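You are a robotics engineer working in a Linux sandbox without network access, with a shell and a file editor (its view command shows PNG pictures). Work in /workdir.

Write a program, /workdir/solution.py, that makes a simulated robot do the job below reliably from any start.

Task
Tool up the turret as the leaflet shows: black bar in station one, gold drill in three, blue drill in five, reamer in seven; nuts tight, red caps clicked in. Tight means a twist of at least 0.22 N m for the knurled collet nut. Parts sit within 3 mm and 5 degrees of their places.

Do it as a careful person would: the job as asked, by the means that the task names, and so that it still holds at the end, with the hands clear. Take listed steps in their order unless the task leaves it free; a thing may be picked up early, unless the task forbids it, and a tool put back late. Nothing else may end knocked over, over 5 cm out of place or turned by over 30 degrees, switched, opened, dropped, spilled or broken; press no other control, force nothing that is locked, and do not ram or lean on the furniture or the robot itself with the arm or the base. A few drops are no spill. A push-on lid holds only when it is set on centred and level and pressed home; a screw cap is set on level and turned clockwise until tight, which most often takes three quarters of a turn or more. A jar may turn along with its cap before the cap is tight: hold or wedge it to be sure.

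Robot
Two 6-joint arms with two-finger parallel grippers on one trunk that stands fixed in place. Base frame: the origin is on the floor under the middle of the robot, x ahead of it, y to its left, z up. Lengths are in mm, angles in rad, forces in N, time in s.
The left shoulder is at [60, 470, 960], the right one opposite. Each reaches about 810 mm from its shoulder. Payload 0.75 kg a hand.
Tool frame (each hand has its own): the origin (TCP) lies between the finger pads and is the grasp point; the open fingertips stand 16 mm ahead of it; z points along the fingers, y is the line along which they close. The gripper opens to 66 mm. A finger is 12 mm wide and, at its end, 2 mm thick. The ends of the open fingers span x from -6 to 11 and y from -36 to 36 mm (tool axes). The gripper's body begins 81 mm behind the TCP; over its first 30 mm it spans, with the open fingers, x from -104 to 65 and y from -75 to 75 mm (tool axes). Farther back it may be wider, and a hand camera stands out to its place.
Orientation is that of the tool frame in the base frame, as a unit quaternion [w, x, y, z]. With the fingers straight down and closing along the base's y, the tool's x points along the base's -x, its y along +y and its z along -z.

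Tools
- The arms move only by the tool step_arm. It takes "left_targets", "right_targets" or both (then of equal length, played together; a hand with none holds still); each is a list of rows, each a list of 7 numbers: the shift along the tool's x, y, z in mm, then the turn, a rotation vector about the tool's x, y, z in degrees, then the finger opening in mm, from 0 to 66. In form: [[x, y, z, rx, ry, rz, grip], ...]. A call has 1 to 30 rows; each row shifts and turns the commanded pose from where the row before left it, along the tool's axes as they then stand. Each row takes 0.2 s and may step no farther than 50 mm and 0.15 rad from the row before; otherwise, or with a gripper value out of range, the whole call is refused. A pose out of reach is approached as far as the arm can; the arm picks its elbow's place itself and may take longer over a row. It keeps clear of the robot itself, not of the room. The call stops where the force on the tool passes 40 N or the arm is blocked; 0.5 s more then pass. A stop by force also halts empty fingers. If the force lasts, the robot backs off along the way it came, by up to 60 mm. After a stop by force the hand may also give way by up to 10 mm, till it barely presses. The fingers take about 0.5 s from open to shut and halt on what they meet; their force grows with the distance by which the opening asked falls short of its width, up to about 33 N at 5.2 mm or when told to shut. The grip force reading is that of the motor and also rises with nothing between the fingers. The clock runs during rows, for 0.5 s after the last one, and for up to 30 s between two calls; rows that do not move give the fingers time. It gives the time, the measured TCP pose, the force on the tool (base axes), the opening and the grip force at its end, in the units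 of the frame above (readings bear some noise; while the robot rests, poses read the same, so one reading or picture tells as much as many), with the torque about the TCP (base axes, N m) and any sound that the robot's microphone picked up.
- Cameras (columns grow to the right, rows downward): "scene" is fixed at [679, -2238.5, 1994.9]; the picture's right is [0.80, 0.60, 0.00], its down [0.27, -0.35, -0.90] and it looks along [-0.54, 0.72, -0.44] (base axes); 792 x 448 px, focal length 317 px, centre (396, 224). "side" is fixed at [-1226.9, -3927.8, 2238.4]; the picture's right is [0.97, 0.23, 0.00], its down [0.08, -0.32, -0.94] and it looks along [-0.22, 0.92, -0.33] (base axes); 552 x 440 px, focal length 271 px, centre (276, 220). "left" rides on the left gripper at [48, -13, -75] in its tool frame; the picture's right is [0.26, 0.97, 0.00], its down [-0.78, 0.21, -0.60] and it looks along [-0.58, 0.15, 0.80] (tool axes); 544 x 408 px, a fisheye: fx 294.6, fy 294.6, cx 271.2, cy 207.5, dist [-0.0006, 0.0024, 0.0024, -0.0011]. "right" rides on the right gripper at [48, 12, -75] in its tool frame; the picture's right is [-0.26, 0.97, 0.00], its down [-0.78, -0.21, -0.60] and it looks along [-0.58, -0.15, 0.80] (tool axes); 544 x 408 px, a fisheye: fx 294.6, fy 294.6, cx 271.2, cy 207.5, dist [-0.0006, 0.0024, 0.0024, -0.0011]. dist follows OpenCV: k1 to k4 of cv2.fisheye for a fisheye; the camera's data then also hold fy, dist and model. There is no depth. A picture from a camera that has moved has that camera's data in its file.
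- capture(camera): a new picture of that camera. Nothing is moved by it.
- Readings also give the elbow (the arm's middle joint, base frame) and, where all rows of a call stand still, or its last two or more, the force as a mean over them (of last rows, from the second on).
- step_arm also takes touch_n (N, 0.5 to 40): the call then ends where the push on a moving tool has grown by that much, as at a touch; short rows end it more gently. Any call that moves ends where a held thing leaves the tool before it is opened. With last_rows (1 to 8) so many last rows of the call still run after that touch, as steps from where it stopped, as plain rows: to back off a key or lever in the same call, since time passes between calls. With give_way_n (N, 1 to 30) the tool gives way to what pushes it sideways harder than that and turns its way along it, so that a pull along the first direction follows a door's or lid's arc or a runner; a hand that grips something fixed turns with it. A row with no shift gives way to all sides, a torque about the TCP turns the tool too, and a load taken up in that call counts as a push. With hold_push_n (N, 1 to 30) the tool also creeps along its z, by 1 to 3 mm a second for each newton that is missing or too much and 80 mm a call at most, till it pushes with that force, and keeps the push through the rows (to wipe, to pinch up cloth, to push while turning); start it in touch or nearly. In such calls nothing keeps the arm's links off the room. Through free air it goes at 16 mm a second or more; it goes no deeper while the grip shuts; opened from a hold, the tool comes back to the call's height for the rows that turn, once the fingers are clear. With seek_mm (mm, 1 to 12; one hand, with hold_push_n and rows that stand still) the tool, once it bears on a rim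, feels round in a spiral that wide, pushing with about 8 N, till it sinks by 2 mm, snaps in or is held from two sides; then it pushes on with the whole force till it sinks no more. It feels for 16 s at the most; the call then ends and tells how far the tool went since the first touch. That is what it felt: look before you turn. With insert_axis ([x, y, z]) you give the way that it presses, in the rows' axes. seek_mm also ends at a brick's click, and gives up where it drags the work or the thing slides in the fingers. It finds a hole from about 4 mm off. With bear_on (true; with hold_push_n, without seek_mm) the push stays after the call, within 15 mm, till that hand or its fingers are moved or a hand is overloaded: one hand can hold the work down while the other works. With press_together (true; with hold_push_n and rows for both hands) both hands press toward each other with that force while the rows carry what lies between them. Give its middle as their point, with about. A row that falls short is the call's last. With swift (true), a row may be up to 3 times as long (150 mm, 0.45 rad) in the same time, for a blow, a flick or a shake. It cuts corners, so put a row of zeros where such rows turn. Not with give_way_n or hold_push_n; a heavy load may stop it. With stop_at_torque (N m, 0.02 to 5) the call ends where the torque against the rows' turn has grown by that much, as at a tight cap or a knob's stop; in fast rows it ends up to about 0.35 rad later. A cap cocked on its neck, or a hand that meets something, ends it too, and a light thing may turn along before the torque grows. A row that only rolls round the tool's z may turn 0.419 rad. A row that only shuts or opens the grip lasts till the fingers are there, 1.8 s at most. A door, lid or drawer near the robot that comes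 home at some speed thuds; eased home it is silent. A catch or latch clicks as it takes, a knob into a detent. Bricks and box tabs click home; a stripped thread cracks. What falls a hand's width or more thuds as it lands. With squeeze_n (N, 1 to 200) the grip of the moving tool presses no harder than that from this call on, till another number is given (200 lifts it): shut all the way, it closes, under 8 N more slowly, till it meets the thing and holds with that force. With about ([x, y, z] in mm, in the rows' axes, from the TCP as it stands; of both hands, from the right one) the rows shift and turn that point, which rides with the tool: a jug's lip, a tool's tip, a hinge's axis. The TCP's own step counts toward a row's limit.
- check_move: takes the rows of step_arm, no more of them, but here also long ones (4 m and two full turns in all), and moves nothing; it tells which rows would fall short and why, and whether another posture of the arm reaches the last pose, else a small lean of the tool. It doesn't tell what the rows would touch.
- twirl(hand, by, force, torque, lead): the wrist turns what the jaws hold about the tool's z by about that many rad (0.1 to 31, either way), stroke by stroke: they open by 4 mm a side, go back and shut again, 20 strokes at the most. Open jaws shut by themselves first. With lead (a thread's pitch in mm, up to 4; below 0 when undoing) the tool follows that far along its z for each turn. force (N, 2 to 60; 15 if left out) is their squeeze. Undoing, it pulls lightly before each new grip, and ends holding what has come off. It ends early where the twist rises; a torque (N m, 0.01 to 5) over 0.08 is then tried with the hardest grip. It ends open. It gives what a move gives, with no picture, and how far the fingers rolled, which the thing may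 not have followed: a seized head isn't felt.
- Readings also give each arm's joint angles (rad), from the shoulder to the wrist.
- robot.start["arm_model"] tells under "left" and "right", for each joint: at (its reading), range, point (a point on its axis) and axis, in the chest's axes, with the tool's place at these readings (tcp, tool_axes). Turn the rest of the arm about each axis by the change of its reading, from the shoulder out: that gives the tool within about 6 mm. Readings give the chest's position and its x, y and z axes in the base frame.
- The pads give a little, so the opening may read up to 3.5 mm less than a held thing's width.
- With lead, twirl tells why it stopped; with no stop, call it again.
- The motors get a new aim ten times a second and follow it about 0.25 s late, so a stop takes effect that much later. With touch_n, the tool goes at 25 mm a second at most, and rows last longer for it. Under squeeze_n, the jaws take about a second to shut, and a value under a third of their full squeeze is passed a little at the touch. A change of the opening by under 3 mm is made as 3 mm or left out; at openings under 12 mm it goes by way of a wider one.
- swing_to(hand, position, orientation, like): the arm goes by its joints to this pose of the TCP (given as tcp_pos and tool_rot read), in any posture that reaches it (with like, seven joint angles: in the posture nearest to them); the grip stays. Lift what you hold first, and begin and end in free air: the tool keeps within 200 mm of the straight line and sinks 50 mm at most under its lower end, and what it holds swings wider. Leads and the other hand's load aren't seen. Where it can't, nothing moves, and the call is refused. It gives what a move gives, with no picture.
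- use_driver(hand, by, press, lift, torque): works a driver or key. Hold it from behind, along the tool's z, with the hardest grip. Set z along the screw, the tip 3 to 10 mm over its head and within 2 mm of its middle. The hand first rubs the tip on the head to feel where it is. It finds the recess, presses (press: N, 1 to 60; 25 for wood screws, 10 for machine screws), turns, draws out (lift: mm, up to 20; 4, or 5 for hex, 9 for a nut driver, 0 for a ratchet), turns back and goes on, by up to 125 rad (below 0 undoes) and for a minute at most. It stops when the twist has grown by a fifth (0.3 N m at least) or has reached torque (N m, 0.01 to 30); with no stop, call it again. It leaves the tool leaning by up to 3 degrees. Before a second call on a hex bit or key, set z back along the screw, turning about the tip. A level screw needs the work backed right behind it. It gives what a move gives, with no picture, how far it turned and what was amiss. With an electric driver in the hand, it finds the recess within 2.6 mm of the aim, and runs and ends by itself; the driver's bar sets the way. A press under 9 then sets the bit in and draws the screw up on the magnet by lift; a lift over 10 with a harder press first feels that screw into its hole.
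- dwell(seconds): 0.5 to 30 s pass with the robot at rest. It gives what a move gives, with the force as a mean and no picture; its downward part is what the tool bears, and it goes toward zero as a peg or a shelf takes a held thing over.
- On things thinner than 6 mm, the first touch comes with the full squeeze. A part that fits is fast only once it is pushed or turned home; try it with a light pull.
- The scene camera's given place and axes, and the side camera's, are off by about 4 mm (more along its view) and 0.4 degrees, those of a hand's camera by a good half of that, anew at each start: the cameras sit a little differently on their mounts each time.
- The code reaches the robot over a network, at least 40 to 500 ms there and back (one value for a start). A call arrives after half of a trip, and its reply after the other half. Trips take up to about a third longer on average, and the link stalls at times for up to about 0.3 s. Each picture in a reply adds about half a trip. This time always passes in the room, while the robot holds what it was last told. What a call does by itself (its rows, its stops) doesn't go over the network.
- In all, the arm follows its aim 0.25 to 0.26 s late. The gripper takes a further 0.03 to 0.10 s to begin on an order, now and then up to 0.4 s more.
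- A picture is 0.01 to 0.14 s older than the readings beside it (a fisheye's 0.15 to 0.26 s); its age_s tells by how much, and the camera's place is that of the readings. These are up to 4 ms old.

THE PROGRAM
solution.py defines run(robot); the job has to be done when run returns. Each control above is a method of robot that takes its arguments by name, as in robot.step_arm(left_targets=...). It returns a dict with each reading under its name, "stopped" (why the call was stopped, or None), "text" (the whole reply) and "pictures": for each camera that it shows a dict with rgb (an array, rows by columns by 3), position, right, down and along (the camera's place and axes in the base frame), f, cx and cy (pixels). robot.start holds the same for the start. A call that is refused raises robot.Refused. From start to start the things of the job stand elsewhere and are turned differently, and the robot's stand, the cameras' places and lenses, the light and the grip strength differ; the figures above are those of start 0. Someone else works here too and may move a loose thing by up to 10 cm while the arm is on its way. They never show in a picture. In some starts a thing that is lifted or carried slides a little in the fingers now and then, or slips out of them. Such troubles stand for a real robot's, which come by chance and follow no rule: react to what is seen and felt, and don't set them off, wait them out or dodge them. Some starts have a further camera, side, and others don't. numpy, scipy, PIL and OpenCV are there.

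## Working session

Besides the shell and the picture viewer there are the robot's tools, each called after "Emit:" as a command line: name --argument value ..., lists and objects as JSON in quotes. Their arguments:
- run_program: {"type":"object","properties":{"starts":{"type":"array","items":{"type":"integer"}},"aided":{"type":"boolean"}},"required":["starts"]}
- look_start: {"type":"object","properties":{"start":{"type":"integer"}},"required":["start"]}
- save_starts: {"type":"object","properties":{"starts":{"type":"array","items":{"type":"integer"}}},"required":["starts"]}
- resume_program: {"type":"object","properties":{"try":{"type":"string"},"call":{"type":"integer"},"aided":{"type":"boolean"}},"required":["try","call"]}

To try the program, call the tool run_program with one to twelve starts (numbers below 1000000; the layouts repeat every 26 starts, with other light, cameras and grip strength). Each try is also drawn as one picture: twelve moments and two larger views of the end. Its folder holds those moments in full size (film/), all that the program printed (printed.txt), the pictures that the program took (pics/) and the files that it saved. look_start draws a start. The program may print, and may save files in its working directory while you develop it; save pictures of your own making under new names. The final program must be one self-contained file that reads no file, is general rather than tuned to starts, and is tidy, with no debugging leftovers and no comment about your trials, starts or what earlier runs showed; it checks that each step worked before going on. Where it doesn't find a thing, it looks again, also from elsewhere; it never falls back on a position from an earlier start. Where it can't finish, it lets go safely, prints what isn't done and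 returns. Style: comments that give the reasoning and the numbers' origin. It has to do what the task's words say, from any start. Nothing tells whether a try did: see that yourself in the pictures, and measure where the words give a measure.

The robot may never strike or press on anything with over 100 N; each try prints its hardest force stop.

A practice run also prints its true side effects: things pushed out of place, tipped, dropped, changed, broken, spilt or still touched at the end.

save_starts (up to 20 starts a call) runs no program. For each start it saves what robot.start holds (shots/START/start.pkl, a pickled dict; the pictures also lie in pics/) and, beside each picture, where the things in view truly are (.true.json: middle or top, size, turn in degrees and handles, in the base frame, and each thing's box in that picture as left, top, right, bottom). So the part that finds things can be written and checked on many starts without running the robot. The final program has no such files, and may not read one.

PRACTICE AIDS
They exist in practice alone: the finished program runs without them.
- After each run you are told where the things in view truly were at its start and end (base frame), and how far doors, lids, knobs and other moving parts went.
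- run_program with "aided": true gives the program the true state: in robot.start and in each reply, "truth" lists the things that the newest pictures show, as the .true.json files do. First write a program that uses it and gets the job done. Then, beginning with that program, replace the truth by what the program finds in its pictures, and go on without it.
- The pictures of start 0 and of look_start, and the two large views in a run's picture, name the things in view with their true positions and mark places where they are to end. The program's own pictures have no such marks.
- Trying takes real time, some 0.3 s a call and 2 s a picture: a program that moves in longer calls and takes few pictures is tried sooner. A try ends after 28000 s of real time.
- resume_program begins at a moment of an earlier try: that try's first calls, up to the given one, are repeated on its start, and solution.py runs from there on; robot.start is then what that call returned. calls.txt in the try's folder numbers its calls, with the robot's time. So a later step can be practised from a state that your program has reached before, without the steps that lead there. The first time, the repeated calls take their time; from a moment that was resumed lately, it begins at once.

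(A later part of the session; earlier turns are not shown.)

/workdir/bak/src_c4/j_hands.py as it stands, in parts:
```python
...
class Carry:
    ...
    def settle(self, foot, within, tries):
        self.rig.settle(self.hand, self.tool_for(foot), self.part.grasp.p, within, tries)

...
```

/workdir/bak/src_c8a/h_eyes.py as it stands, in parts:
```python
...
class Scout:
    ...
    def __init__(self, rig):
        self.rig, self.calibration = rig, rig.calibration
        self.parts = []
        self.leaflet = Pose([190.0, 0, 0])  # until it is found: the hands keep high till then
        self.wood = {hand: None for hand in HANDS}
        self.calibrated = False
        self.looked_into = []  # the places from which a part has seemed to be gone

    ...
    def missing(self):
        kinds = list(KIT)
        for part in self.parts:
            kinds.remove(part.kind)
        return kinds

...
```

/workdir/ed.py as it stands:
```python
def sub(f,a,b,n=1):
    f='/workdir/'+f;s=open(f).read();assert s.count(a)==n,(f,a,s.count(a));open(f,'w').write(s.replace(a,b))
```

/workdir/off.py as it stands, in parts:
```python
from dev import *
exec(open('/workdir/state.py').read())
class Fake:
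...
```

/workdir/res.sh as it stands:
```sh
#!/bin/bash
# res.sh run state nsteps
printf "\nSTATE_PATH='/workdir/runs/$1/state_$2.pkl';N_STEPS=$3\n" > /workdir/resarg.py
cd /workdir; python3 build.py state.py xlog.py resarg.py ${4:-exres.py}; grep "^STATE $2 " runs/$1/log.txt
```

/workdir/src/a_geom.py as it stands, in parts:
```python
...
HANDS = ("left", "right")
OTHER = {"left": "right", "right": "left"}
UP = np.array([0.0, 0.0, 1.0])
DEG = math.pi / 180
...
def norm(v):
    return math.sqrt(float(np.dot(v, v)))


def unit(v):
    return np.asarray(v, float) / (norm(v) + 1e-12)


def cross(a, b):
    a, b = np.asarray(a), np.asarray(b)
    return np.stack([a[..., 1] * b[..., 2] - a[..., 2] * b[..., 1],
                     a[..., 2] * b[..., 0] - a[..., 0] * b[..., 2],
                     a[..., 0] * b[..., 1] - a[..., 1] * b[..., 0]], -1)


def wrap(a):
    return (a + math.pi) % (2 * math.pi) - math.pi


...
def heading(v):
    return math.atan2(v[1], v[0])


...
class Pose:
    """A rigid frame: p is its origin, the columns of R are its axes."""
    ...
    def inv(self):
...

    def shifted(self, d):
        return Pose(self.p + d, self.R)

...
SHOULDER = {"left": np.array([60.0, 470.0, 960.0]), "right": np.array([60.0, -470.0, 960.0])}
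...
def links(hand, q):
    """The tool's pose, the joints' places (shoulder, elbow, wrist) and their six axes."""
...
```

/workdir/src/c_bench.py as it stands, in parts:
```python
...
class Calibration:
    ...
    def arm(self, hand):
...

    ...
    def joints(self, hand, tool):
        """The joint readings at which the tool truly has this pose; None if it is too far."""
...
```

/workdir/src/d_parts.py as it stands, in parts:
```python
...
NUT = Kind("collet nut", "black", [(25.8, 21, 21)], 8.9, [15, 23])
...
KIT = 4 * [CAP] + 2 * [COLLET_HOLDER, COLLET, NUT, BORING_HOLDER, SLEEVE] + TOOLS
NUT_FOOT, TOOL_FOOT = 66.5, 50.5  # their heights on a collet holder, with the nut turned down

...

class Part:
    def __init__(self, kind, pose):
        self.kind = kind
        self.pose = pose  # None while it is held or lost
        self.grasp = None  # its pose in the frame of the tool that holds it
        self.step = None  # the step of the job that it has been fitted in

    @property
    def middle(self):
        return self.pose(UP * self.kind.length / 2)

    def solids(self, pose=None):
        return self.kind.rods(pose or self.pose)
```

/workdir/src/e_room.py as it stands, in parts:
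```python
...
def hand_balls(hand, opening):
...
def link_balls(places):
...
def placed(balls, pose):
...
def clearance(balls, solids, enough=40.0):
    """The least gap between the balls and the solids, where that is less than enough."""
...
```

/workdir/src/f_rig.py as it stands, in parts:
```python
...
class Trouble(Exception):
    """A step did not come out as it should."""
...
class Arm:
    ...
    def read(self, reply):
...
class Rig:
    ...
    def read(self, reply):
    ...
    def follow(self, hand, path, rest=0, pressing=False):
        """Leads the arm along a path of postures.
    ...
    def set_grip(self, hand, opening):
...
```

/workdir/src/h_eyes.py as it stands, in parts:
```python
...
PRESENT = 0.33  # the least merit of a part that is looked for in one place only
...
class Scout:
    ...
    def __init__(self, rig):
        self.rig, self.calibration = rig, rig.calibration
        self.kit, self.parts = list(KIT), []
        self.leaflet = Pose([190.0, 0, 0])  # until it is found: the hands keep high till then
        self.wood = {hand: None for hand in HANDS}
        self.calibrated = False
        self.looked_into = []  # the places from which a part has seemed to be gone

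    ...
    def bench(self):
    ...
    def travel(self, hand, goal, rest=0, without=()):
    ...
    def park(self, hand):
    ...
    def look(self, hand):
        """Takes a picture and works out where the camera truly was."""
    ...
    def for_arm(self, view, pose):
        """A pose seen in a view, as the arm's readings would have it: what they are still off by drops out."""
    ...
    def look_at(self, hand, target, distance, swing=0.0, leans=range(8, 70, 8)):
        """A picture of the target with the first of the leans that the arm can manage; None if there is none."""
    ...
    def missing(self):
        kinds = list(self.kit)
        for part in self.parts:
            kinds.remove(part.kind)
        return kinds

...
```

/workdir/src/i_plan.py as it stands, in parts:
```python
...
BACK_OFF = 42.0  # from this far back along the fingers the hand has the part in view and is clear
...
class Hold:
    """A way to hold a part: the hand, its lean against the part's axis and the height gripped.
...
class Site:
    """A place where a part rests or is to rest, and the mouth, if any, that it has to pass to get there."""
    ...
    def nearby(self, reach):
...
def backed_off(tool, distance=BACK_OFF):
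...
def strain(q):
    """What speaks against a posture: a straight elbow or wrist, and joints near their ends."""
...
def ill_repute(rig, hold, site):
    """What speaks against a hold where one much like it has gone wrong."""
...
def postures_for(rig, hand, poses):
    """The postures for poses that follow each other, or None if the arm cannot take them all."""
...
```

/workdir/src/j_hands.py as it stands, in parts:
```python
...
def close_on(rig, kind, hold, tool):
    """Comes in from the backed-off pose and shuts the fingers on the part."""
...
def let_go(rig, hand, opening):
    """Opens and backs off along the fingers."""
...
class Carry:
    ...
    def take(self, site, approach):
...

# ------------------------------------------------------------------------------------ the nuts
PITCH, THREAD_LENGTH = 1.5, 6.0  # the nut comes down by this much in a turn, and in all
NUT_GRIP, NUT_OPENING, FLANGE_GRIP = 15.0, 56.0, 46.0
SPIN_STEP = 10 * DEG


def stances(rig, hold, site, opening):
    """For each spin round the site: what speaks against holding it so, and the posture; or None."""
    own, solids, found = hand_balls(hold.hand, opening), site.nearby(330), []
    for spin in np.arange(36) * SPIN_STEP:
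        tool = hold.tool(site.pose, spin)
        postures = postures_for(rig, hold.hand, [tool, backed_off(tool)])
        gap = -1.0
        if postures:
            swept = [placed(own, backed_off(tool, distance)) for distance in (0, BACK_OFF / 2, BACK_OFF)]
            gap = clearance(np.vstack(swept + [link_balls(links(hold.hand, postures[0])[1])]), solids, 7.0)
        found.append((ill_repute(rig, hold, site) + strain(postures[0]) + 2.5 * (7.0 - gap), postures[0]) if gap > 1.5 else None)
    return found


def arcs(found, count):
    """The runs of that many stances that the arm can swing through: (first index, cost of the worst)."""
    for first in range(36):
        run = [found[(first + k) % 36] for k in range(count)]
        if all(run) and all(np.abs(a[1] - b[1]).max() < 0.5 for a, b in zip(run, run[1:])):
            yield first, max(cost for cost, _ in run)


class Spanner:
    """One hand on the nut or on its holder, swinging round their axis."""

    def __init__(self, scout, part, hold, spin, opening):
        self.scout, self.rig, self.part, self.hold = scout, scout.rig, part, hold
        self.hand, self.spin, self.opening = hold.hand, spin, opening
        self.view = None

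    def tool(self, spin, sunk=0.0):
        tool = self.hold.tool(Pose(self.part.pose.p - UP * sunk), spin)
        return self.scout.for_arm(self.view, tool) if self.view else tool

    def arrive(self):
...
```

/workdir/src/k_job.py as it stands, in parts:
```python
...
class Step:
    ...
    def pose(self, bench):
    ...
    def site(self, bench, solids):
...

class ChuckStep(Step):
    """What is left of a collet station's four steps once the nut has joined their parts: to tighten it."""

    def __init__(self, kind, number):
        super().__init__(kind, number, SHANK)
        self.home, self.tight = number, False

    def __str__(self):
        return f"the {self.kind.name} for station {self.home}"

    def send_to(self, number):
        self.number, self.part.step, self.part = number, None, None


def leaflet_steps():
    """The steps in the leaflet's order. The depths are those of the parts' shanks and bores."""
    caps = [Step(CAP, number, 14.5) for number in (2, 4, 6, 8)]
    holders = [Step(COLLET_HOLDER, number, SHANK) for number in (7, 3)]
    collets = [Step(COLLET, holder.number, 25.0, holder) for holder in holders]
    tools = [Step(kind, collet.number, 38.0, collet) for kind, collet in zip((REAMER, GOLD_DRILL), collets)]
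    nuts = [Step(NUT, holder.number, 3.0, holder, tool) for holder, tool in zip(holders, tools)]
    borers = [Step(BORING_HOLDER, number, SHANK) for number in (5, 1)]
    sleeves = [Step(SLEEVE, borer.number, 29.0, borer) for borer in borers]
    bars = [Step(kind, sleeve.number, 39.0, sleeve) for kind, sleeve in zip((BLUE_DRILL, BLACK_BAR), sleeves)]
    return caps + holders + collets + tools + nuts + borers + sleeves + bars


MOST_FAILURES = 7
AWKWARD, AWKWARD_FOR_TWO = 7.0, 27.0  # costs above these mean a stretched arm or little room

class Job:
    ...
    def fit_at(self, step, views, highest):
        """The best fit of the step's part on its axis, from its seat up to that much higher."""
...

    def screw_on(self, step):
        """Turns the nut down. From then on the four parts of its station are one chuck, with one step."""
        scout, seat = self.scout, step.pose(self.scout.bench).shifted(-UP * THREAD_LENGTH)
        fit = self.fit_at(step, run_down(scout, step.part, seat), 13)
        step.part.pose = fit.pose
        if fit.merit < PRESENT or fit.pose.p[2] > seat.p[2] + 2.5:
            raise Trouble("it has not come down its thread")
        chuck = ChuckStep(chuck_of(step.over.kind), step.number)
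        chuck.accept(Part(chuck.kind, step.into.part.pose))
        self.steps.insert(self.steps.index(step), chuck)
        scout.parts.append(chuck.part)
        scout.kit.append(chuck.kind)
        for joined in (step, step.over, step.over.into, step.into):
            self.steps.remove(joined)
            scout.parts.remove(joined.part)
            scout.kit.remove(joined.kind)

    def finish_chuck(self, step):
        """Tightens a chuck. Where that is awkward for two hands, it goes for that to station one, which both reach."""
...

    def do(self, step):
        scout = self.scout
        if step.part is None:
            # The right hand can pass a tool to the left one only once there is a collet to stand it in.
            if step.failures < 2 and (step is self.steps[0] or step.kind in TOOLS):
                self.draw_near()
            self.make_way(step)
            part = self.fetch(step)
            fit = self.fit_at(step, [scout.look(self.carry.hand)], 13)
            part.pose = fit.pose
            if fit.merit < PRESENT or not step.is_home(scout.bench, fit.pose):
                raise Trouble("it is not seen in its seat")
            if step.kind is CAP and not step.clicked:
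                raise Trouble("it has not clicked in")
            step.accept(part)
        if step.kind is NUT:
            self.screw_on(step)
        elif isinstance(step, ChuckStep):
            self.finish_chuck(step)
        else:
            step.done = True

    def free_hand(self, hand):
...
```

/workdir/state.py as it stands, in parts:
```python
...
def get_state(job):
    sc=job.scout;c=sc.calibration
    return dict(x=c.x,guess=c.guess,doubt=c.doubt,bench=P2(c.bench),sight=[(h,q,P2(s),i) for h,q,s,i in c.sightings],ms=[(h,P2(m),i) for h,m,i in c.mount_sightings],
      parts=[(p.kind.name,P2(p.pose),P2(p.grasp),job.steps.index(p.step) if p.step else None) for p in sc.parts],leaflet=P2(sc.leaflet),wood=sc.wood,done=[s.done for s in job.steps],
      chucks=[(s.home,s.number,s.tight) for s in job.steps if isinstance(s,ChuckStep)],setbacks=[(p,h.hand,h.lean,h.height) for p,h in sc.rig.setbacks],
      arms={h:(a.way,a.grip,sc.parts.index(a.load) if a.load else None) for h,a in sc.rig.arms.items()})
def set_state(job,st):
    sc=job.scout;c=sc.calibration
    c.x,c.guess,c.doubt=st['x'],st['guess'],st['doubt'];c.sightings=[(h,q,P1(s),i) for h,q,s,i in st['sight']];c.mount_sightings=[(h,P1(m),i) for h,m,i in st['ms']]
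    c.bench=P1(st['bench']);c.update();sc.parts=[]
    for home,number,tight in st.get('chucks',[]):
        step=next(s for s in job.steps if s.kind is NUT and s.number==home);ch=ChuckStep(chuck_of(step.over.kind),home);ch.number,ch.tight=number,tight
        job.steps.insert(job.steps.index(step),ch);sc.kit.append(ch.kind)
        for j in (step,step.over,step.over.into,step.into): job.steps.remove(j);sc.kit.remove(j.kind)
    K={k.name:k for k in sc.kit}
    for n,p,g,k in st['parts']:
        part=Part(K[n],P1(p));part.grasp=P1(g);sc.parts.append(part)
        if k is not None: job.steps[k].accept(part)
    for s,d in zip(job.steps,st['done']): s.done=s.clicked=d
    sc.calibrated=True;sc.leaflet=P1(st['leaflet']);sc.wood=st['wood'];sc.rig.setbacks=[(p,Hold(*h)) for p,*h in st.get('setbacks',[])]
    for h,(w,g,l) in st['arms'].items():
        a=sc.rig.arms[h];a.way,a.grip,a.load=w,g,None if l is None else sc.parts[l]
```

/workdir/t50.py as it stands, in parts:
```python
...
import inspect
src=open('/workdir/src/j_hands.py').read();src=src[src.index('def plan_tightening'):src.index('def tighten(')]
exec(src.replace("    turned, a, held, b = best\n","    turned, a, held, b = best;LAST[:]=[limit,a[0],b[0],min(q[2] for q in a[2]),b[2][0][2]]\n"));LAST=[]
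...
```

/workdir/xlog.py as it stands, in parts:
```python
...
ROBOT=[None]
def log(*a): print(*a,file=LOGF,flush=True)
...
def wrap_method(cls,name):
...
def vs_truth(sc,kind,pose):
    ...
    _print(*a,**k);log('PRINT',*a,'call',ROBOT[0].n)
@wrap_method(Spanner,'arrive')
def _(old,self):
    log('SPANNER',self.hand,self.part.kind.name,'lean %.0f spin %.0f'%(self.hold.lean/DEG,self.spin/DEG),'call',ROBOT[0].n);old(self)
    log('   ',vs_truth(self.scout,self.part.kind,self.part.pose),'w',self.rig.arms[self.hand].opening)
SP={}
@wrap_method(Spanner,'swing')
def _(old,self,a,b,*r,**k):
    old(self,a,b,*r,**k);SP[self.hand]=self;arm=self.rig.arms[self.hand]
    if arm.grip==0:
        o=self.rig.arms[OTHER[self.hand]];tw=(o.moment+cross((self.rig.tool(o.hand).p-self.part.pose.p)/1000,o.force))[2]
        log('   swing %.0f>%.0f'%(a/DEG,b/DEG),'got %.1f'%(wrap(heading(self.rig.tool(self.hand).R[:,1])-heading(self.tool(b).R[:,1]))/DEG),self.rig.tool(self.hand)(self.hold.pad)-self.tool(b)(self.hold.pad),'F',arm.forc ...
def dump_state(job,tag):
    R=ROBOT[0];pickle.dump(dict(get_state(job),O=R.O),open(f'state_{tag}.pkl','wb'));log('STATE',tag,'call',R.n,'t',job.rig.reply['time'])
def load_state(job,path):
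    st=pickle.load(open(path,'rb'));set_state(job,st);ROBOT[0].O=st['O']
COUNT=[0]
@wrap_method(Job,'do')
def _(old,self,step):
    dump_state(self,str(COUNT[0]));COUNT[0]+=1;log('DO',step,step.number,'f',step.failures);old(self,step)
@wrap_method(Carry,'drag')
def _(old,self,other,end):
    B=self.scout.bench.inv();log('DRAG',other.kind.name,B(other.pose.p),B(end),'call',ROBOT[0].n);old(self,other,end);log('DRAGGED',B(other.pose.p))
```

```bash
cd /workdir; cat src/g_find.py
```

```text
# ------------------------------------------------------------------------------ finding things
def colour_ratios(view, pixels):
    """At these pixels the logarithms of red over green, of green over blue, and of green."""
    red, green, blue = np.moveaxis(np.log(np.float32(sample(view.blurred, pixels)) + 6), -1, 0)
    return np.stack([red - green, green - blue, green], -1)


def has_colour(colour, ratios):
    """Sorts colour ratios, taken against those of the bench's wood, by the parts' materials."""
    redder, yellower, lighter = np.moveaxis(ratios, -1, 0)
    grey = (redder < -0.06) & (yellower < -0.1) & (yellower > -0.55)
    return {"red": redder > 0.45, "brass": (redder < 0.45) & (yellower > 0.22), "blue": yellower < -0.55,
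            "black": grey & (lighter < -0.6),
            # Steel also mirrors the wood, so only about half of it looks grey.
            "steel": grey & (lighter > -0.85)}[colour]


class Backdrop:
    """What a view should show if the bench were bare, and where it shows something else."""

    def __init__(self, view, bench, solids, wood=None):
        pixels = np.stack(np.meshgrid(np.arange(0.0, view.lens.width, 2), np.arange(0.0, view.lens.height, 2)), -1)
        ratios, free = colour_ratios(view, pixels), view.free[::2, ::2] > 0
        self.evidence = np.zeros(free.shape, np.float32)  # 1: something else, -1: bare, 0: cannot tell
        self.wood = wood  # the table's colour; the one handed in is for views that show too little of it
        stations = [station(n)[:2] for n in range(1, 9)]
        tops = [(TABLE, 0.0, [], 0), (OCTAGON, TURRET_TOP, stations, STATION_RADIUS)] + list(RACKS.values())
        for corners, top, holes, radius in tops:
            points = view.on_level(pixels, bench.p[2] + top)
            on = free & (Prism("top", bench, corners, -99, 99).distance(points) < -3)
            local = bench.inv()(points[on])[:, :2]
            plain = ~hidden(solids + view.blockers, view.camera.p, points[on] + 3 * UP, 2.0)
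            for hole in holes:
                plain &= np.linalg.norm(local - hole, axis=1) > radius + 3
            if corners is OCTAGON:
                plain &= np.linalg.norm(local, axis=1) > HUB_RADIUS + 4
            on[on] = plain
            if on.sum() < 300:
                continue
            usual = np.median(ratios[on], 0)
            off = ratios[on] - usual
            # Shadows keep the colour to within 0.05 and darken by 0.6 at most.
            self.evidence[on] = np.where((np.hypot(off[:, 0], off[:, 1]) > 0.12) | (off[:, 2] < -0.75), 1, -1)
            if corners is TABLE and (wood is None or (on.sum() > 1500 and norm((usual - wood)[:2]) < 0.1)):
                self.wood = usual


@lru_cache(maxsize=8)
def edge_field(view):
    """Each pixel's edge strength (0 to 1) and direction, as a vector of twice its angle."""
    dx, dy = (cv2.Sobel(view.image, cv2.CV_32F, *order, scale=1 / 8) for order in ((1, 0), (0, 1)))
    xx, yy, xy = (dx * dx).mean(2), (dy * dy).mean(2), (dx * dy).mean(2)
    weight = np.clip((np.sqrt(xx + yy) - 2) / 5, 0, 1) / (xx + yy + 1e-6) * view.free
    return cv2.GaussianBlur(np.dstack([(xx - yy) * weight, 2 * xy * weight]), (0, 0), 1.3)


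def ground_grid(xs, ys):
    return np.stack([*np.meshgrid(xs, ys, indexing="ij"), np.zeros((len(xs), len(ys)))], -1)


def leaflet_place(views, bench):
    """The leaflet's place on the bench: the rectangle of its size where no view shows wood."""
    size = 2.0
    xs, ys = np.arange(90, 480, size), np.arange(-460, 460, size)
    grid = bench(ground_grid(xs, ys))
    wood = np.zeros(grid.shape[:2], np.float32)
    for view in views:
        wood += (sample(view.backdrop.evidence, view.project(grid) / 2, cv2.INTER_NEAREST) < 0) & ~hidden(
            fixture_solids(bench), view.camera.p, grid + UP)
    wood = np.minimum(wood, 1)
    rim = outline(rectangle(0, LEAFLET_DEPTH, -LEAFLET_WIDTH / 2, LEAFLET_WIDTH / 2), 0, 1)
    rim = rim[rim.points[:, 0] < 0.6 * LEAFLET_DEPTH]
    places = ground_grid(np.arange(130, 300, 3.0), np.arange(-180, 180, 5.0)).reshape(-1, 3)
    best = None
    for angle in np.arange(-21, 22, 1.5) * DEG:
        turned = rim.moved(Pose(np.zeros(3), about_z(angle)))
        merit = 0
        for step in (-9, -3, 3, 9):
            cells = ((places[:, None] + turned.points + step * turned.side)[..., :2] - [xs[0], ys[0]]) / size
            merit = merit + np.sign(step) * sample(wood, cells[..., ::-1]).mean(1)
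        if best is None or merit.max() > best[0]:
            best = merit.max(), Pose(places[merit.argmax()], about_z(angle))
    return best[1]


def level_under(points, bench):
    """The height over the table of the fixture, if any, that lies under each point."""
    level = np.zeros(points.shape[:-1])
    for solid in fixture_solids(bench):
        if isinstance(solid, Prism):
            over = solid.distance(points * [1, 1, 0] + UP * (bench.p[2] + 1)) < 0
            level[over] = np.maximum(level[over], solid.high)
    return level


class Clutter:
    """Cells over the bench, rated by how well the views agree that something stands there."""

    def __init__(self, views, bench, solids):
        size = 4.0
        grid = bench(ground_grid(np.arange(-210, 400, size), np.arange(-590, 590, size)))
        grid[..., 2] += level_under(grid, bench)
        self.cells = grid + UP * np.array([5.0, 18.0, 34.0, 60.0])[:, None, None, None]
        total, count = np.zeros((2,) + self.cells.shape[:-1], np.float32)
        for view in views:
            evidence = sample(view.backdrop.evidence, view.project(self.cells) / 2, cv2.INTER_NEAREST)
            told = evidence != 0
            evidence[told] *= ~hidden(solids, view.camera.p, self.cells[told])
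            total += evidence
            count += np.abs(evidence)
        self.merit = np.array([cv2.GaussianBlur(layer, (0, 0), 5 / size) for layer in np.maximum(total / (count + 1), 0)])

    def strike_off(self, solids):
        for solid in solids:
            self.merit[solid.distance(self.cells) < 14] = 0

    def spots(self, most):
        """The best places, one by one."""
        for _ in range(most):
            if self.merit.max() < 0.1:
                return
            spot = self.cells[np.unravel_index(self.merit.argmax(), self.merit.shape)]
            self.merit[:, np.linalg.norm((self.cells[0] - spot)[..., :2], axis=-1) < 24] = 0
            yield spot


def views_of(point, views, solids, most=5):
    """The views that show the point and its surroundings best."""
    cloud = point + 20 * np.array([(0, 0, 0), (1, 0, 0), (-1, 0, 0), (0, 1, 0), (0, -1, 0), (0, 0, 1)])
    rated = []
    for view in views:
        share = (view.shows(cloud) & ~hidden(solids + view.blockers, view.camera.p, cloud + 3 * UP)).mean()
        if share > 0.4:
            rated.append((share ** 2 / norm(point - view.camera.p), view))
    return [view for _, view in sorted(rated, key=lambda pair: -pair[0])[:most]]


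def part_edges(kind, pose, view, solids, spacing):
    edges = kind.edges(pose, view.camera.p, spacing)
    edges = edges[view.shows(edges.points)]
    return edges[~hidden(solids + view.blockers, view.camera.p, edges.points + 0.7 * UP, -0.3)]


class Fit:
    """A part's pose as fitted to the edges in some views, and how well it suits them."""

    def __init__(self, kind, pose, doubt, views, solids, reaches=(5, 3, 2), start=None):
        """pose and doubt are what is known beforehand: the spread of the middle's place and of the turn."""
        self.kind, self.views = kind, views
        middle = Pose(UP * kind.length / 2)
        expected, fitted, prior = pose @ middle, (start or pose) @ middle, np.linalg.inv(doubt)
        for reach in reaches:
            found, rows = [], []
            for view in views:
                edges = part_edges(kind, fitted @ middle.inv(), view, solids, 2.0)
                offset, weight, gain, seen = find_edges(view, view.camera, edges, reach)
                found.append((offset, weight, seen))
                rows.append(np.hstack([gain, cross(edges.points - fitted.p, gain)]))
            (offset, weight, seen), rows = (np.concatenate(column) for column in zip(*found)), np.vstack(rows)
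            step, self.information, _ = robust_step(rows, offset, weight, 0.4 * reach, prior, fitted.step_to(expected))
            fitted = fitted.nudged(step)
        self.pose, self.middle = fitted @ middle.inv(), fitted.p
        self.count = int(seen.sum())
        # A few points in view agree with anything, so they count as so many misses more.
        self.agrees = agreement(offset - rows @ step, weight, seen) * self.count / (self.count + 12)
        self.solids = solids

    @cached_property
    def coloured(self):
        """From 0 to 1: whether the part's place has the part's colour."""
        core, found = self.pose(self.kind.core), []
        for view in self.views:
            shown = core[view.shows(core) & ~hidden(self.solids + view.blockers, view.camera.p, core, -0.5)]
            found.append(has_colour(self.kind.colour, colour_ratios(view, view.project(shown)) - view.backdrop.wood))
        found = np.concatenate(found)
        return min(1.0, found.sum() / (len(found) + 2) / (0.45 if self.kind.colour == "steel" else 0.75))

    @property
    def merit(self):
        return self.agrees * self.coloured


@lru_cache(maxsize=None)
def all_directions(count=130):
    """Directions spread evenly over the sphere, some 18 degrees apart."""
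    z = np.linspace(-1, 1, count)
    return [math.sqrt(1 - h * h) * flat(2.39996 * k) + h * UP for k, h in enumerate(z)]


def search_part(kind, spot, directions, views, solids, bench, tries):
    """Tries the part near the spot with its axis in these directions; returns the best fits."""
    steps = np.arange(-21, 22, 3.0)
    support = float(level_under(spot[None], bench)[0])
    rated = []
    for axis in directions:
        # Upright it may stand in a hole; otherwise it rests on the table or on a fixture.
        levels = np.arange(support, -2, -3.5) if axis[2] == 1 else sorted({0.0, support})
        shifts = (ground_grid(steps, steps).reshape(-1, 1, 3) + np.outer(levels, UP)).reshape(-1, 3)
        pose = kind.resting(axis, np.r_[spot[:2], bench.p[2]])
        middle, merit, count = pose(UP * kind.length / 2), 0, 12
        for view in views:
            edges = kind.edges(pose, view.camera.p, 5.0)
            edges = edges[~hidden(solids, view.camera.p, edges.points + UP * (support + 1))]
            pixels, normal, _ = edge_frames(view, view.camera, edges)
            # Over so small a range the whole outline just slides across the picture.
            slide = view.project(middle + shifts) - view.project(middle)
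            field = sample(edge_field(view), pixels + slide[:, None], cv2.INTER_NEAREST)
            merit = merit + field[..., 0] @ (normal[:, 0] ** 2 - normal[:, 1] ** 2) + field[..., 1] @ (2 * normal.prod(1))
            count += len(edges)
        rated.append((merit.max() / count, pose.shifted(shifts[merit.argmax()])))
    doubt = np.diag(spread(4, 10) ** 2)
    return [Fit(kind, pose, doubt, views, solids, (4, 3, 2, 2)) for _, pose in sorted(rated, key=lambda pair: -pair[0])[:tries]]


def overlaps(kind, pose, solids):
    """Whether the part would run through another one."""
    return clearance(placed(kind.balls, pose), [solid for solid in solids if isinstance(solid, Rod)], 0.0) < -4


SURE = 0.53  # the merit of a part in its true pose is 0.6 to 0.85; that of anything else stays under 0.45


def find_parts(wanted, views, bench, solids):
    """Finds as many of the wanted kinds as it can, where no solid is as yet; returns their fits.

    Most parts stand upright, which is quick to try. What is left over is then tried in any pose.
    """
    wanted, solids, found, doubtful = list(wanted), list(solids), [], []
    clutter = Clutter(views, bench, solids)
    clutter.strike_off(solid for solid in solids if isinstance(solid, Rod))

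    def fits_at(spot, kinds, directions, tries):
        near = views_of(spot, views, solids)
        return [fit for kind in dict.fromkeys(kinds) if near
                for fit in search_part(kind, spot, directions, near, solids, bench, tries)
                if fit.merit > SURE and not overlaps(kind, fit.pose, solids)]

    def take_best(fits):
        if fits:
            best = max(fits, key=lambda fit: fit.merit)
            found.append(best)
            wanted.remove(best.kind)
            solids.extend(best.kind.rods(best.pose))
            clutter.strike_off(best.kind.rods(best.pose))

    for spot in clutter.spots(50):
        upright = fits_at(spot, wanted, [UP], 1)
        if not upright:
            doubtful.append(spot)
        elif not any(fit.merit > 0.65 and angle_between(fit.pose.R[:, 2], UP) < 8 * DEG for fit in upright):
            # A squat part on its side passes fairly well for one that stands.
            upright += fits_at(spot, [fit.kind for fit in upright], all_directions(), 6)
        take_best(upright)
    for spot in doubtful[:12]:
        if all(rod.distance(spot) > 10 for rod in solids if isinstance(rod, Rod)):
            take_best(fits_at(spot, wanted, all_directions(), 6))
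    return found


def find_tools(wanted, slots, views, solids):
    """The fits of those tools that stand in one of the slots."""
    doubt, fits, found = np.diag(spread([1, 1, 0.5], 2) ** 2), [], []
    for pose in slots:
        near = views_of(pose(60 * UP), views, solids)
        fits += [Fit(kind, pose, doubt, near, solids, (3, 2)) for kind in wanted if near]
    for fit in sorted(fits, key=lambda fit: -fit.merit):
        if fit.merit > 0.35 and all(fit.kind is not other.kind and norm(fit.pose.p - other.pose.p) > 20 for other in found):
            found.append(fit)
    return found
```

```bash
cd /workdir; grep -n "REVIEW\|STOCK\|PRINT" runs/041_start118/log.txt | cut -c1-260 | head -30; sed -n 183,200p runs/041_start118/log.txt | cut -c1-220; grep -h REVIEW runs/041_*/log.txt | cut -c1-330 | awk 'length>20' | head -50
```

```text
1:REVIEW 
2:STOCK missing [] odd [] call 62
274:PRINT At the chuck with the gold drill for station 3: the left arm has no clear way. call 949
275:PRINT Withdrawing: the left arm has no clear way. call 949
277:REVIEW red2 0.18/350 red4 0.79/595 red6 0.80/493 red8 0.57/355 chu7 0.68/1141
278:STOCK missing [] odd [] call 988
297:PRINT At the chuck with the gold drill for station 3: the right arm was stopped in row 1 (right hand): the force on the tool passed its limit at 40 N (the readings are from after the stop); the commanded pose is now the measured one. call 1044
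299:PRINT Putting down the chuck with the gold drill: the right arm was stopped in row 1 (right hand): the arm was blocked; the commanded pose is now the measured one. call 1053
301:PRINT Putting down the chuck with the gold drill: the right arm was stopped in row 1 (right hand): the force on the tool passed its limit at 40 N (the readings are from after the stop); the commanded pose is now the measured one. call 1063
303:PRINT Putting down the chuck with the gold drill: the right arm was stopped in row 1 (right hand): the arm was blocked; the commanded pose is now the measured one. call 1073
   swing 53>50 got 1.0 [-0.3 -1.3 -0.3] F [12.5 12.2 -2.5] tw 0.69 other -0.52 [-2.2  3.9  2.3]
   swing 80>77 got 0.8 [0.7 0.4 0.1] F [16.3 12.8 -2.6] tw 0.74 other -0.45 [-1.7  3.1  2.2]
   swing 77>74 got 0.6 [0.8 0.3 0.1] F [15.5 13.2 -2.2] tw 0.64 other -0.52 [-2.1  3.7  2.2]
   swing 74>71 got 0.6 [ 0.3 -0.4  0.3] F [11.6  9.5 -3.5] tw 0.54 other -0.38 [-2.3  3.   2.7]
   swing 71>68 got 0.7 [ 0.2 -0.5  0.3] F [14.5 12.8 -1.8] tw 0.50 other -0.40 [-2.1  3.3  2.7]
   swing 68>65 got 0.3 [ 0.3 -0.5  0.3] F [14.1 13.5 -3.9] tw 0.40 other -0.36 [-2.5  2.9  2. ]
   swing 65>62 got 0.2 [ 0.1 -0.6  0.2] F [15.3 12.1 -2.2] tw 0.32 other -0.24 [-1.6  3.3  2.7]
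   swing 62>59 got -0.3 [ 0.1 -0.8  0.2] F [ 9.2  8.  -3.5] tw 0.15 other -0.22 [-2.2  3.4  2.3]
   swing 59>56 got -0.3 [ 0.1 -0.7  0.2] F [ 7.8  8.4 -3.6] tw 0.19 other -0.03 [-2.3  2.6  2.9]
   swing 56>53 got 0.4 [ 0.5 -0.  -0.2] F [12.8 12.6 -3.6] tw 0.54 other -0.23 [-1.4  3.7  3. ]
   swing 53>50 got 1.1 [ 0.4 -0.  -0.1] F [11.4  9.8 -4. ] tw 0.77 other -0.41 [-2.1  3.4  3.9]
STATE 12 call 716 t 1169.2
DO the chuck with the reamer for station 7 7 f 0
STATE 13 call 716 t 1169.2
DO the collet nut of station 3 3 f 0
TAKE collet nut right lean 30 h15 spin 180 open 58 cost 1.1 [-99.2 136.1   0.2] lift 22.0 call 716 t 1169.2
  confirm v [93, 94] [1, 1] a0.73 c1.00 d [ 0.1 -0.1 -0.5] T[0.1 0.  0.4] t0/0 y112
  look v95 a0.64 n107 dfoot [ 1.6  0.4 -0.4] dax 0.6 corr [-0.1  0.1 -0. ] T[-0.6 -0.3  0.3] t0/1 y112
REVIEW red2 0.79/451 red4 0.79/598 red6 0.78/563 red8 0.77/413
REVIEW red2 0.78/539 red4 0.71/260 red6 0.77/283 red8 0.77/566 chu7 0.68/805 chu3 0.68/572 bor5 0.76/346 bor1 0.84/602
REVIEW red2 0.79/598 red4 0.77/540 red6 0.78/516 red8 0.77/586 chu7 0.71/1375 chu3 0.70/1363 bor5 0.76/553 bor1 0.81/619 blu5 0.72/232 bla1 0.71/304
REVIEW red2 0.79/593 red4 0.78/530 red6 0.75/466 red8 0.79/583 chu7 0.74/1182 chu3 0.65/1197 bor5 0.72/467 bor1 0.80/618 blu5 0.67/211 bla1 0.60/307
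REVIEW red2 0.79/601 red4 0.74/506 red6 0.74/484 red8 0.79/584 chu7 0.69/1312 chu3 0.68/1347 bor5 0.77/487 bor1 0.76/625 blu5 0.68/205 bla1 0.65/321
REVIEW red2 0.77/291 red4 0.80/551 red6 0.81/561 red8 0.77/429 col7 0.71/501
REVIEW red2 0.80/615 red4 0.77/238 red6 0.75/236 red8 0.80/569 chu7 0.72/1054 chu3 0.69/913
REVIEW red2 0.80/415 red4 0.77/514 red6 0.81/507 red8 0.79/464 chu7 0.71/1142 chu3 0.72/1232
REVIEW red2 0.82/586 red4 0.77/500 red6 0.78/436 red8 0.79/581 chu7 0.74/1214 chu3 0.70/1218 bor5 0.80/437 bor1 0.83/619 blu5 0.73/144 bla1 0.68/331
REVIEW red2 0.58/355 red4 0.81/549 red6 0.81/598 red8 0.40/534 col3 0.63/873 spr3 0.69/296 gol3 0.60/322
REVIEW red2 0.82/588 red4 0.77/412 red6 0.78/506 red8 0.80/594 chu7 0.76/916 chu3 0.69/1283 bor5 0.79/535 bor1 0.84/618 blu5 0.73/150 bla1 0.73/310
REVIEW red2 0.82/587 red4 0.76/518 red6 0.79/523 red8 0.80/585 chu7 0.75/1260 chu3 0.69/1250 bor5 0.78/477 bor1 0.81/623 blu5 0.71/194 bla1 0.70/314
REVIEW red2 0.79/590 red4 0.75/531 red6 0.79/513 red8 0.79/592 chu7 0.72/1177 chu3 0.67/1343 bor5 0.74/573 bor1 0.82/616 blu5 0.68/214 bla1 0.53/342
REVIEW red2 0.44/569 red4 0.80/597 red6 0.79/486 red8 0.57/354 chu7 0.66/1138
REVIEW red2 0.81/592 red4 0.78/567 red6 0.78/416 red8 0.79/573 chu7 0.75/1239 chu3 0.74/1286 bor5 0.79/467 bor1 0.82/615 blu5 0.77/198 bla1 0.66/331
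REVIEW red2 0.18/350 red4 0.79/595 red6 0.80/493 red8 0.57/355 chu7 0.68/1141
REVIEW red2 0.69/497 red4 0.78/500 red6 0.77/548 red8 0.68/431 col3 0.63/697 spr3 0.66/302 gol3 0.61/466
REVIEW red2 0.81/575 red4 0.77/408 red6 0.80/508 red8 0.79/597 chu7 0.76/959 chu3 0.72/1326 bor5 0.79/549 bor1 0.85/621 blu5 0.76/164 bla1 0.75/320
REVIEW red2 0.79/595 red4 0.74/559 red6 0.78/537 red8 0.77/595 chu7 0.71/1287 chu3 0.69/1326 bor5 0.75/449 bor1 0.84/614 blu5 0.66/213 bla1 0.60/334
```

```bash
cd /workdir; cat ed.py; python3 - <<'EOF'
import re
from ed import sub
p='/workdir/src/j_hands.py';s=open(p).read()
i=s.index('# ------------------------------------------------------------------------------------ the nuts')
s=s[:i]+'''# ------------------------------------------------------------------------------------ the nuts
PITCH, THREAD_LENGTH = 1.5, 6.0  # the nut comes down by this much in a turn, and in all
NUT_GRIP, NUT_OPENING = 15.0, 56.0
SPIN_STEP = 10 * DEG
# Pushed sideways at the nut, 45 mm over its bore, a holder's shank bears at both ends with 3.5 times
# the push in all. With friction of 0.55 at a radius of 10 mm, this push holds 0.4 N m.
WEDGING_PUSH = 20.0
TIGHT, WRIST_FRICTION = 0.22, 0.2  # N m; the latter is what the hand reads when it turns a loose nut


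def stances(rig, hold, site):
    """For each spin round the nut: what speaks against holding it so, and the posture; or None."""
    own, solids, found = hand_balls(hold.hand, NUT_OPENING), site.nearby(330), []
    for spin in np.arange(36) * SPIN_STEP:
        tool = hold.tool(site.pose, spin)
        postures = postures_for(rig, hold.hand, [tool, backed_off(tool)])
        gap = -1.0
        if postures:
            swept = [placed(own, backed_off(tool, distance)) for distance in (0, BACK_OFF / 2, BACK_OFF)]
            gap = clearance(np.vstack(swept + [link_balls(links(hold.hand, postures[0])[1])]), solids, 7.0)
        found.append((ill_repute(rig, hold, site) + strain(postures[0]) + 2.5 * (7.0 - gap), postures[0]) if gap > 1.5 else None)
    return found


def strokes(rig, site, lengths):
    """The clockwise strokes, of so many steps, that there is room for: their cost, hold, first spin and angle."""
    for hold in (Hold(hand, lean * DEG, NUT_GRIP) for hand in HANDS for lean in range(0, 71, 10)):
        found = stances(rig, hold, site)
        for length in lengths:
            for first in range(36):
                arc = [found[(first - k) % 36] for k in range(length + 1)]
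                if all(arc) and all(np.abs(a[1] - b[1]).max() < 0.5 for a, b in zip(arc, arc[1:])):
                    yield max(cost for cost, _ in arc), hold, first * SPIN_STEP, length * SPIN_STEP


class Spanner:
    """One hand that turns a nut, stroke by stroke."""

    def __init__(self, scout, nut, seat, lengths, drawback):
        """Picks the best stroke; drawback tells from its hand, first spin and angle what else speaks against one."""
        options = strokes(scout.rig, Site(NUT, seat, scout.solids([nut])), lengths)
        best = min(options, key=lambda option: option[0] + drawback(option[1].hand, *option[2:]), default=None)
        if best is None:
            raise Trouble("there is no room to turn the nut")
        _, self.hold, self.spin, self.stroke = best
        self.scout, self.rig, self.nut, self.hand = scout, scout.rig, nut, self.hold.hand
        self.arm, self.view = self.rig.arms[self.hand], None
        self.lead = 0.0  # of the first joint's command, while it wedges the holder
        self.rig.attempt = [(seat.p, self.hold)]

    def tool(self, turned, sunk=0.0):
        """The tool's pose when it has turned so far through a stroke."""
        tool = self.hold.tool(Pose(self.nut.pose.p - UP * sunk), self.spin - turned)
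        return self.scout.for_arm(self.view, tool) if self.view else tool

    def arrive(self):
        self.scout.park(OTHER[self.hand])
        self.rig.set_grip(self.hand, NUT_OPENING)
        self.scout.travel(self.hand, self.rig.calibration.joints(self.hand, backed_off(self.tool(0.0))), rest=2)
        self.view = self.scout.look(self.hand)
        close_on(self.rig, NUT, self.hold, self.tool(0.0))

    def swing(self, first, last, sunk=(0.0, 0.0)):
        count = max(1, math.ceil(abs(last - first) / (7 * DEG)))
        path = [self.rig.calibration.joints(self.hand, self.tool(turned, depth)) + self.lead * np.eye(6)[0]
                for turned, depth in np.linspace((first, sunk[0]), (last, sunk[1]), count + 1)[1:]]
        if any(map(beyond_reserve, path)):
            raise Trouble(f"the {self.hand} arm cannot swing round the nut")
        self.rig.follow(self.hand, path, rest=1, pressing=bool(self.lead))

    def grip_anew(self, sunk=0.0):
        """Opens at the end of a stroke, swings back and shuts again."""
        self.rig.set_grip(self.hand, NUT_OPENING)
        self.swing(self.stroke, 0.0, (sunk, sunk))
        self.rig.settle(self.hand, self.tool(0.0, sunk), self.hold.pad, (1.2, 1.2), 3)
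        self.rig.set_grip(self.hand, 0)

    def twist(self):
        """The clockwise twist on the nut, in N m."""
        lever = (self.rig.tool(self.hand).p - self.nut.pose.p) / 1000
        return (self.arm.moment + cross(lever, self.arm.force))[2] - WRIST_FRICTION

    def wedged_stroke(self, side):
        """A stroke with the holder wedged in its bore; returns the twist that was read twice or more.

        The push comes from the first joint, which is soft and has little friction, so it stays steady.
        """
        sideways = side * unit(cross(UP, self.nut.pose.p - SHOULDER[self.hand]))
        while -self.arm.force @ sideways < WEDGING_PUSH and abs(self.lead) < 0.24:
            self.lead += side * 0.02
            self.swing(0.0, 0.0)
        twists, angles = [], np.linspace(0.0, self.stroke, 11)
        for first, last in zip(angles, angles[1:]):
            self.swing(first, last)
            twists.append(self.twist())
        self.lead = 0.0
        self.swing(self.stroke, self.stroke)
        return sorted(twists)[-2]


def run_down(scout, nut, seat):
    """Turns the nut down its thread; returns pictures of it afterwards."""
    # Each stroke is one more chance to jog the nut, so few long ones are better.
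    spanner = Spanner(scout, nut, seat, (3, 5, 8, 12, 18, 24), lambda hand, spin, stroke: 2 * math.pi / stroke)
    hand, stroke, left = spanner.hand, spanner.stroke, max(nut.pose.p[2] - seat.p[2], 0.0)
    spanner.arrive()
    # The holder is dragged along by up to a tenth of each stroke.
    count = math.ceil(1.1 * left / PITCH * 2 * math.pi / stroke) + 1
    sunk = np.minimum(np.arange(count + 1) * PITCH * stroke / (2 * math.pi), left)
    for k in range(count):
        if k:
            spanner.grip_anew(sunk[k])
        # Bearing down a little lets the thread take.
        spanner.swing(0.0, stroke, (sunk[k] + 1.0, sunk[k + 1] + 1.5))
    let_go(scout.rig, hand, NUT_OPENING)
    # From above, its height is hard to tell.
    views = [scout.look(hand), scout.look_at(hand, nut.middle, 230, leans=(40, 32, 48, 24, 16))]
    return [view for view in views if view]


def tighten(scout, nut, seat):
    """Turns the nut till it has been felt tight in three strokes.

    Left alone, the holder turns along at 0.1 N m, and a second hand cannot always reach it. So it
    is wedged, to either side in turn: the push then adds to the twist read as often as it takes away.
    """
    def askew(hand, spin, stroke):
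        # The push should bear on a pad, and not draw the nut out from between the fingers.
        return 40 * math.sin(spin - stroke / 2 - heading(seat.p - SHOULDER[hand])) ** 2

    spanner, firm = Spanner(scout, nut, seat, (3,), askew), 0
    spanner.arrive()
    for k in range(24):
        firm += spanner.wedged_stroke((-1) ** k) > TIGHT + 0.03
        if firm == 3:
            return let_go(scout.rig, spanner.hand, NUT_OPENING)
        spanner.grip_anew()
    raise Trouble("the nut does not get tight")
'''
open(p,'w').write(s)

p='/workdir/src/d_parts.py';s=open(p).read()
i=s.index('NUT_FOOT, TOOL_FOOT');j=s.index('class Part:')
s=s[:i]+'\n\n'+s[j:];open(p,'w').write(s)

p='/workdir/src/k_job.py';s=open(p).read()
i=s.index('class ChuckStep');j=s.index('def leaflet_steps');s=s[:i]+s[j:]
i=s.index('    def screw_on');j=s.index('    def do(self')
s=s[:i]+'''    def screw_on(self, step):
        scout, seat = self.scout, step.pose(self.scout.bench).shifted(-UP * THREAD_LENGTH)
        fit = self.fit_at(step, run_down(scout, step.part, seat), 13)
        step.part.pose = fit.pose
        if fit.merit < PRESENT or fit.pose.p[2] > seat.p[2] + 2.5:
            raise Trouble("it has not come down its thread")
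        tighten(scout, step.part, seat)

'''+s[j:]
open(p,'w').write(s)
sub(p,'''            self.screw_on(step)
        elif isinstance(step, ChuckStep):
            self.finish_chuck(step)
        else:
            step.done = True
''','''            self.screw_on(step)
        step.done = True
''')
sub(p,'AWKWARD, AWKWARD_FOR_TWO = 7.0, 27.0  # costs above these mean a stretched arm or little room','AWKWARD = 7.0  # a cost above this means a stretched arm or little room')
p='/workdir/src/h_eyes.py'
sub(p,'self.kit, self.parts = list(KIT), []','self.parts = []')
sub(p,'kinds = list(self.kit)','kinds = list(KIT)')
p='/workdir/state.py';s=open(p).read()
s=s.replace("chucks=[(s.home,s.number,s.tight) for s in job.steps if isinstance(s,ChuckStep)],","")
i=s.index("    for home,number,tight");j=s.index("    K={k.name");s=s[:i]+s[j:];s=s.replace('sc.kit','KIT');open(p,'w').write(s)
p='/workdir/xlog.py';s=open(p).read()
i=s.index("@wrap_method(Spanner,'arrive')");j=s.index("def dump_state")
s=s[:i]+'''@wrap_method(Spanner,'arrive')
def _(old,self):
    log('SPANNER',self.hand,'lean %.0f spin %.0f stroke %.0f off %.0f'%(self.hold.lean/DEG,self.spin/DEG,self.stroke/DEG,wrap(self.spin-self.stroke/2-heading(self.nut.pose.p-SHOULDER[self.hand]))/DEG),'call',ROBOT[0].n);old(self)
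    log('   ',vs_truth(self.scout,NUT,self.nut.pose),'w',self.arm.opening,rel_yaw(self),'q',(self.arm.q/DEG).round())
def rel_yaw(sp,capture=False):
    R=ROBOT[0]
    if not R.truth: return ''
    if capture: R.capture(camera=sp.hand)
    p=sp.scout.bench.inv()(sp.nut.pose.p)+R.O;out={t['name'][0]:t for t in R.truth if t['name'] in('collet holder','knurled collet nut') and norm((np.array(t['centre'])-p)[:2])<12}
    n,h=out.get('k'),out.get('c')
    return '[h%s rel %s t%s z%s]'%(h and h['yaw'],n and h and round((n['yaw']-h['yaw']+180)%360-180,1),n and n['tilt'],n and n['centre'][2])
SW=[]
@wrap_method(Spanner,'swing')
def _(old,self,a,b,*r,**k):
    old(self,a,b,*r,**k);arm=self.arm
    if self.lead: SW.append((a!=b,self.lead,self.twist(),norm(arm.force),-arm.force@unit(cross(UP,self.nut.pose.p-SHOULDER[self.hand]))))
    elif arm.grip==0 and a!=b:
        log('   swing got %.1f'%(wrap(heading(self.rig.tool(self.hand).R[:,1])-heading(self.tool(b).R[:,1]))/DEG),self.rig.tool(self.hand)(self.hold.pad)-self.tool(b)(self.hold.pad),'F',arm.force,'tw %.2f'%self.twist())
@wrap_method(Spanner,'wedged_stroke')
def _(old,self,side):
    SW.clear();r=None
    try: r=old(self,side);return r
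    finally:
        ramp=[s for s in SW if not s[0]];go=[s for s in SW if s[0]]
        log('   wedge',r and '%.2f'%r,'lead %.2f tw0 %.2f push %.0f>%.0f maxF %.0f'%(SW[-1][1],ramp[-1][2],ramp[-1][4],SW[-1][4],max(s[3] for s in SW)) if ramp else '',' '.join('%.2f'%s[2] for s in go),'w',self.arm.opening,rel_yaw(self,True),'call',ROBOT[0].n)
'''+s[j:]
open(p,'w').write(s)
EOF
sed -n 100,120p src/d_parts.py; for r in 107 118 112 116; do grep -B1 "DO the collet nut of station 7" runs/041_start$r/log.txt | head -1; done; ./res.sh 041_start107 10 2
```

```text
def sub(f,a,b,n=1):
    f='/workdir/'+f;s=open(f).read();assert s.count(a)==n,(f,a,s.count(a));open(f,'w').write(s.replace(a,b))
NUT = Kind("collet nut", "black", [(25.8, 21, 21)], 8.9, [15, 23])
CAP = Kind("red cap", "red", [(14.5, 9.0, 9.4), (26, 15.2, 15.2), (27.6, 15.2, 13.5)], 0, [25.5, 20.5, 29])
GOLD_DRILL = Kind("gold drill", "brass", [(108.5, 6, 6), (112, 6, 0.5)], 0, [52, 74, 100])
BLACK_BAR = Kind("black bar", "black", [(98, 6, 6)], 0, [52, 70, 85])
REAMER = Kind("reamer", "steel", [(102, 6, 6)], 0, [52, 74, 95])
BLUE_DRILL = Kind("blue drill", "blue", [(74.5, 6, 6), (80, 6, 0.5)], 0, [52, 68])
TOOLS = [GOLD_DRILL, BLACK_BAR, REAMER, BLUE_DRILL]
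KIT = 4 * [CAP] + 2 * [COLLET_HOLDER, COLLET, NUT, BORING_HOLDER, SLEEVE] + TOOLS


class Part:
    def __init__(self, kind, pose):
        self.kind = kind
        self.pose = pose  # None while it is held or lost
        self.grasp = None  # its pose in the frame of the tool that holds it
        self.step = None  # the step of the job that it has been fitted in

    @property
    def middle(self):
        return self.pose(UP * self.kind.length / 2)

STATE 10 call 479 t 639.4
STATE 10 call 491 t 738.5
STATE 10 call 486 t 658.4
STATE 10 call 447 t 642.6
STATE 10 call 479 t 639.4Traceback (most recent call last):
  File "<stdin>", line 163, in <module>
  File "/workdir/ed.py", line 2, in sub
    f='/workdir/'+f;s=open(f).read();assert s.count(a)==n,(f,a,s.count(a));open(f,'w').write(s.replace(a,b))
                      ~~~~^^^
FileNotFoundError: [Errno 2] No such file or directory: '/workdir//workdir/src/k_job.py'
```

```bash
cd /workdir; python3 - <<'EOF'
from ed import sub
p='src/k_job.py'
sub(p,'''            self.screw_on(step)
        elif isinstance(step, ChuckStep):
            self.finish_chuck(step)
        else:
            step.done = True
''','''            self.screw_on(step)
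        step.done = True
''')
sub(p,'AWKWARD, AWKWARD_FOR_TWO = 7.0, 27.0  # costs above these mean a stretched arm or little room','AWKWARD = 7.0  # a cost above this means a stretched arm or little room')
p='src/h_eyes.py'
sub(p,'self.kit, self.parts = list(KIT), []','self.parts = []')
sub(p,'kinds = list(self.kit)','kinds = list(KIT)')
p='/workdir/state.py';s=open(p).read()
s=s.replace("chucks=[(s.home,s.number,s.tight) for s in job.steps if isinstance(s,ChuckStep)],","")
i=s.index("    for home,number,tight");j=s.index("    K={k.name");s=s[:i]+s[j:];s=s.replace('sc.kit','KIT');open(p,'w').write(s)
p='/workdir/xlog.py';s=open(p).read()
i=s.index("@wrap_method(Spanner,'arrive')");j=s.index("def dump_state")
s=s[:i]+'''@wrap_method(Spanner,'arrive')
def _(old,self):
    log('SPANNER',self.hand,'lean %.0f spin %.0f stroke %.0f off %.0f'%(self.hold.lean/DEG,self.spin/DEG,self.stroke/DEG,wrap(self.spin-self.stroke/2-heading(self.nut.pose.p-SHOULDER[self.hand]))/DEG),'call',ROBOT[0].n);old(self)
    log('   ',vs_truth(self.scout,NUT,self.nut.pose),'w',self.arm.opening,rel_yaw(self),'q',(self.arm.q/DEG).round())
def rel_yaw(sp,capture=False):
    R=ROBOT[0]
    if not R.truth: return ''
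    if capture: R.capture(camera=sp.hand)
    p=sp.scout.bench.inv()(sp.nut.pose.p)+R.O;out={t['name'][0]:t for t in R.truth if t['name'] in('collet holder','knurled collet nut') and norm((np.array(t['centre'])-p)[:2])<12}
    n,h=out.get('k'),out.get('c')
    return '[h%s rel %s t%s z%s]'%(h and h['yaw'],n and h and round((n['yaw']-h['yaw']+180)%360-180,1),n and n['tilt'],n and n['centre'][2])
SW=[]
@wrap_method(Spanner,'swing')
def _(old,self,a,b,*r,**k):
    old(self,a,b,*r,**k);arm=self.arm
    if self.lead: SW.append((a!=b,self.lead,self.twist(),norm(arm.force),-arm.force@unit(cross(UP,self.nut.pose.p-SHOULDER[self.hand]))))
    elif arm.grip==0 and a!=b:
        log('   swing got %.1f'%(wrap(heading(self.rig.tool(self.hand).R[:,1])-heading(self.tool(b).R[:,1]))/DEG),self.rig.tool(self.hand)(self.hold.pad)-self.tool(b)(self.hold.pad),'F',arm.force,'tw %.2f'%self.twist())
@wrap_method(Spanner,'wedged_stroke')
def _(old,self,side):
    SW.clear();r=None
    try: r=old(self,side);return r
    finally:
        ramp=[s for s in SW if not s[0]];go=[s for s in SW if s[0]]
        log('   wedge',r and '%.2f'%r,'lead %.2f tw0 %.2f push %.0f>%.0f maxF %.0f'%(SW[-1][1],ramp[-1][2],ramp[-1][4],SW[-1][4],max(s[3] for s in SW)) if ramp else '',' '.join('%.2f'%s[2] for s in go),'w',self.arm.opening,rel_yaw(self,True),'call',ROBOT[0].n)
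'''+s[j:]
open(p,'w').write(s)
EOF
./res.sh 041_start107 10 2
```

```text
STATE 10 call 479 t 639.4
```

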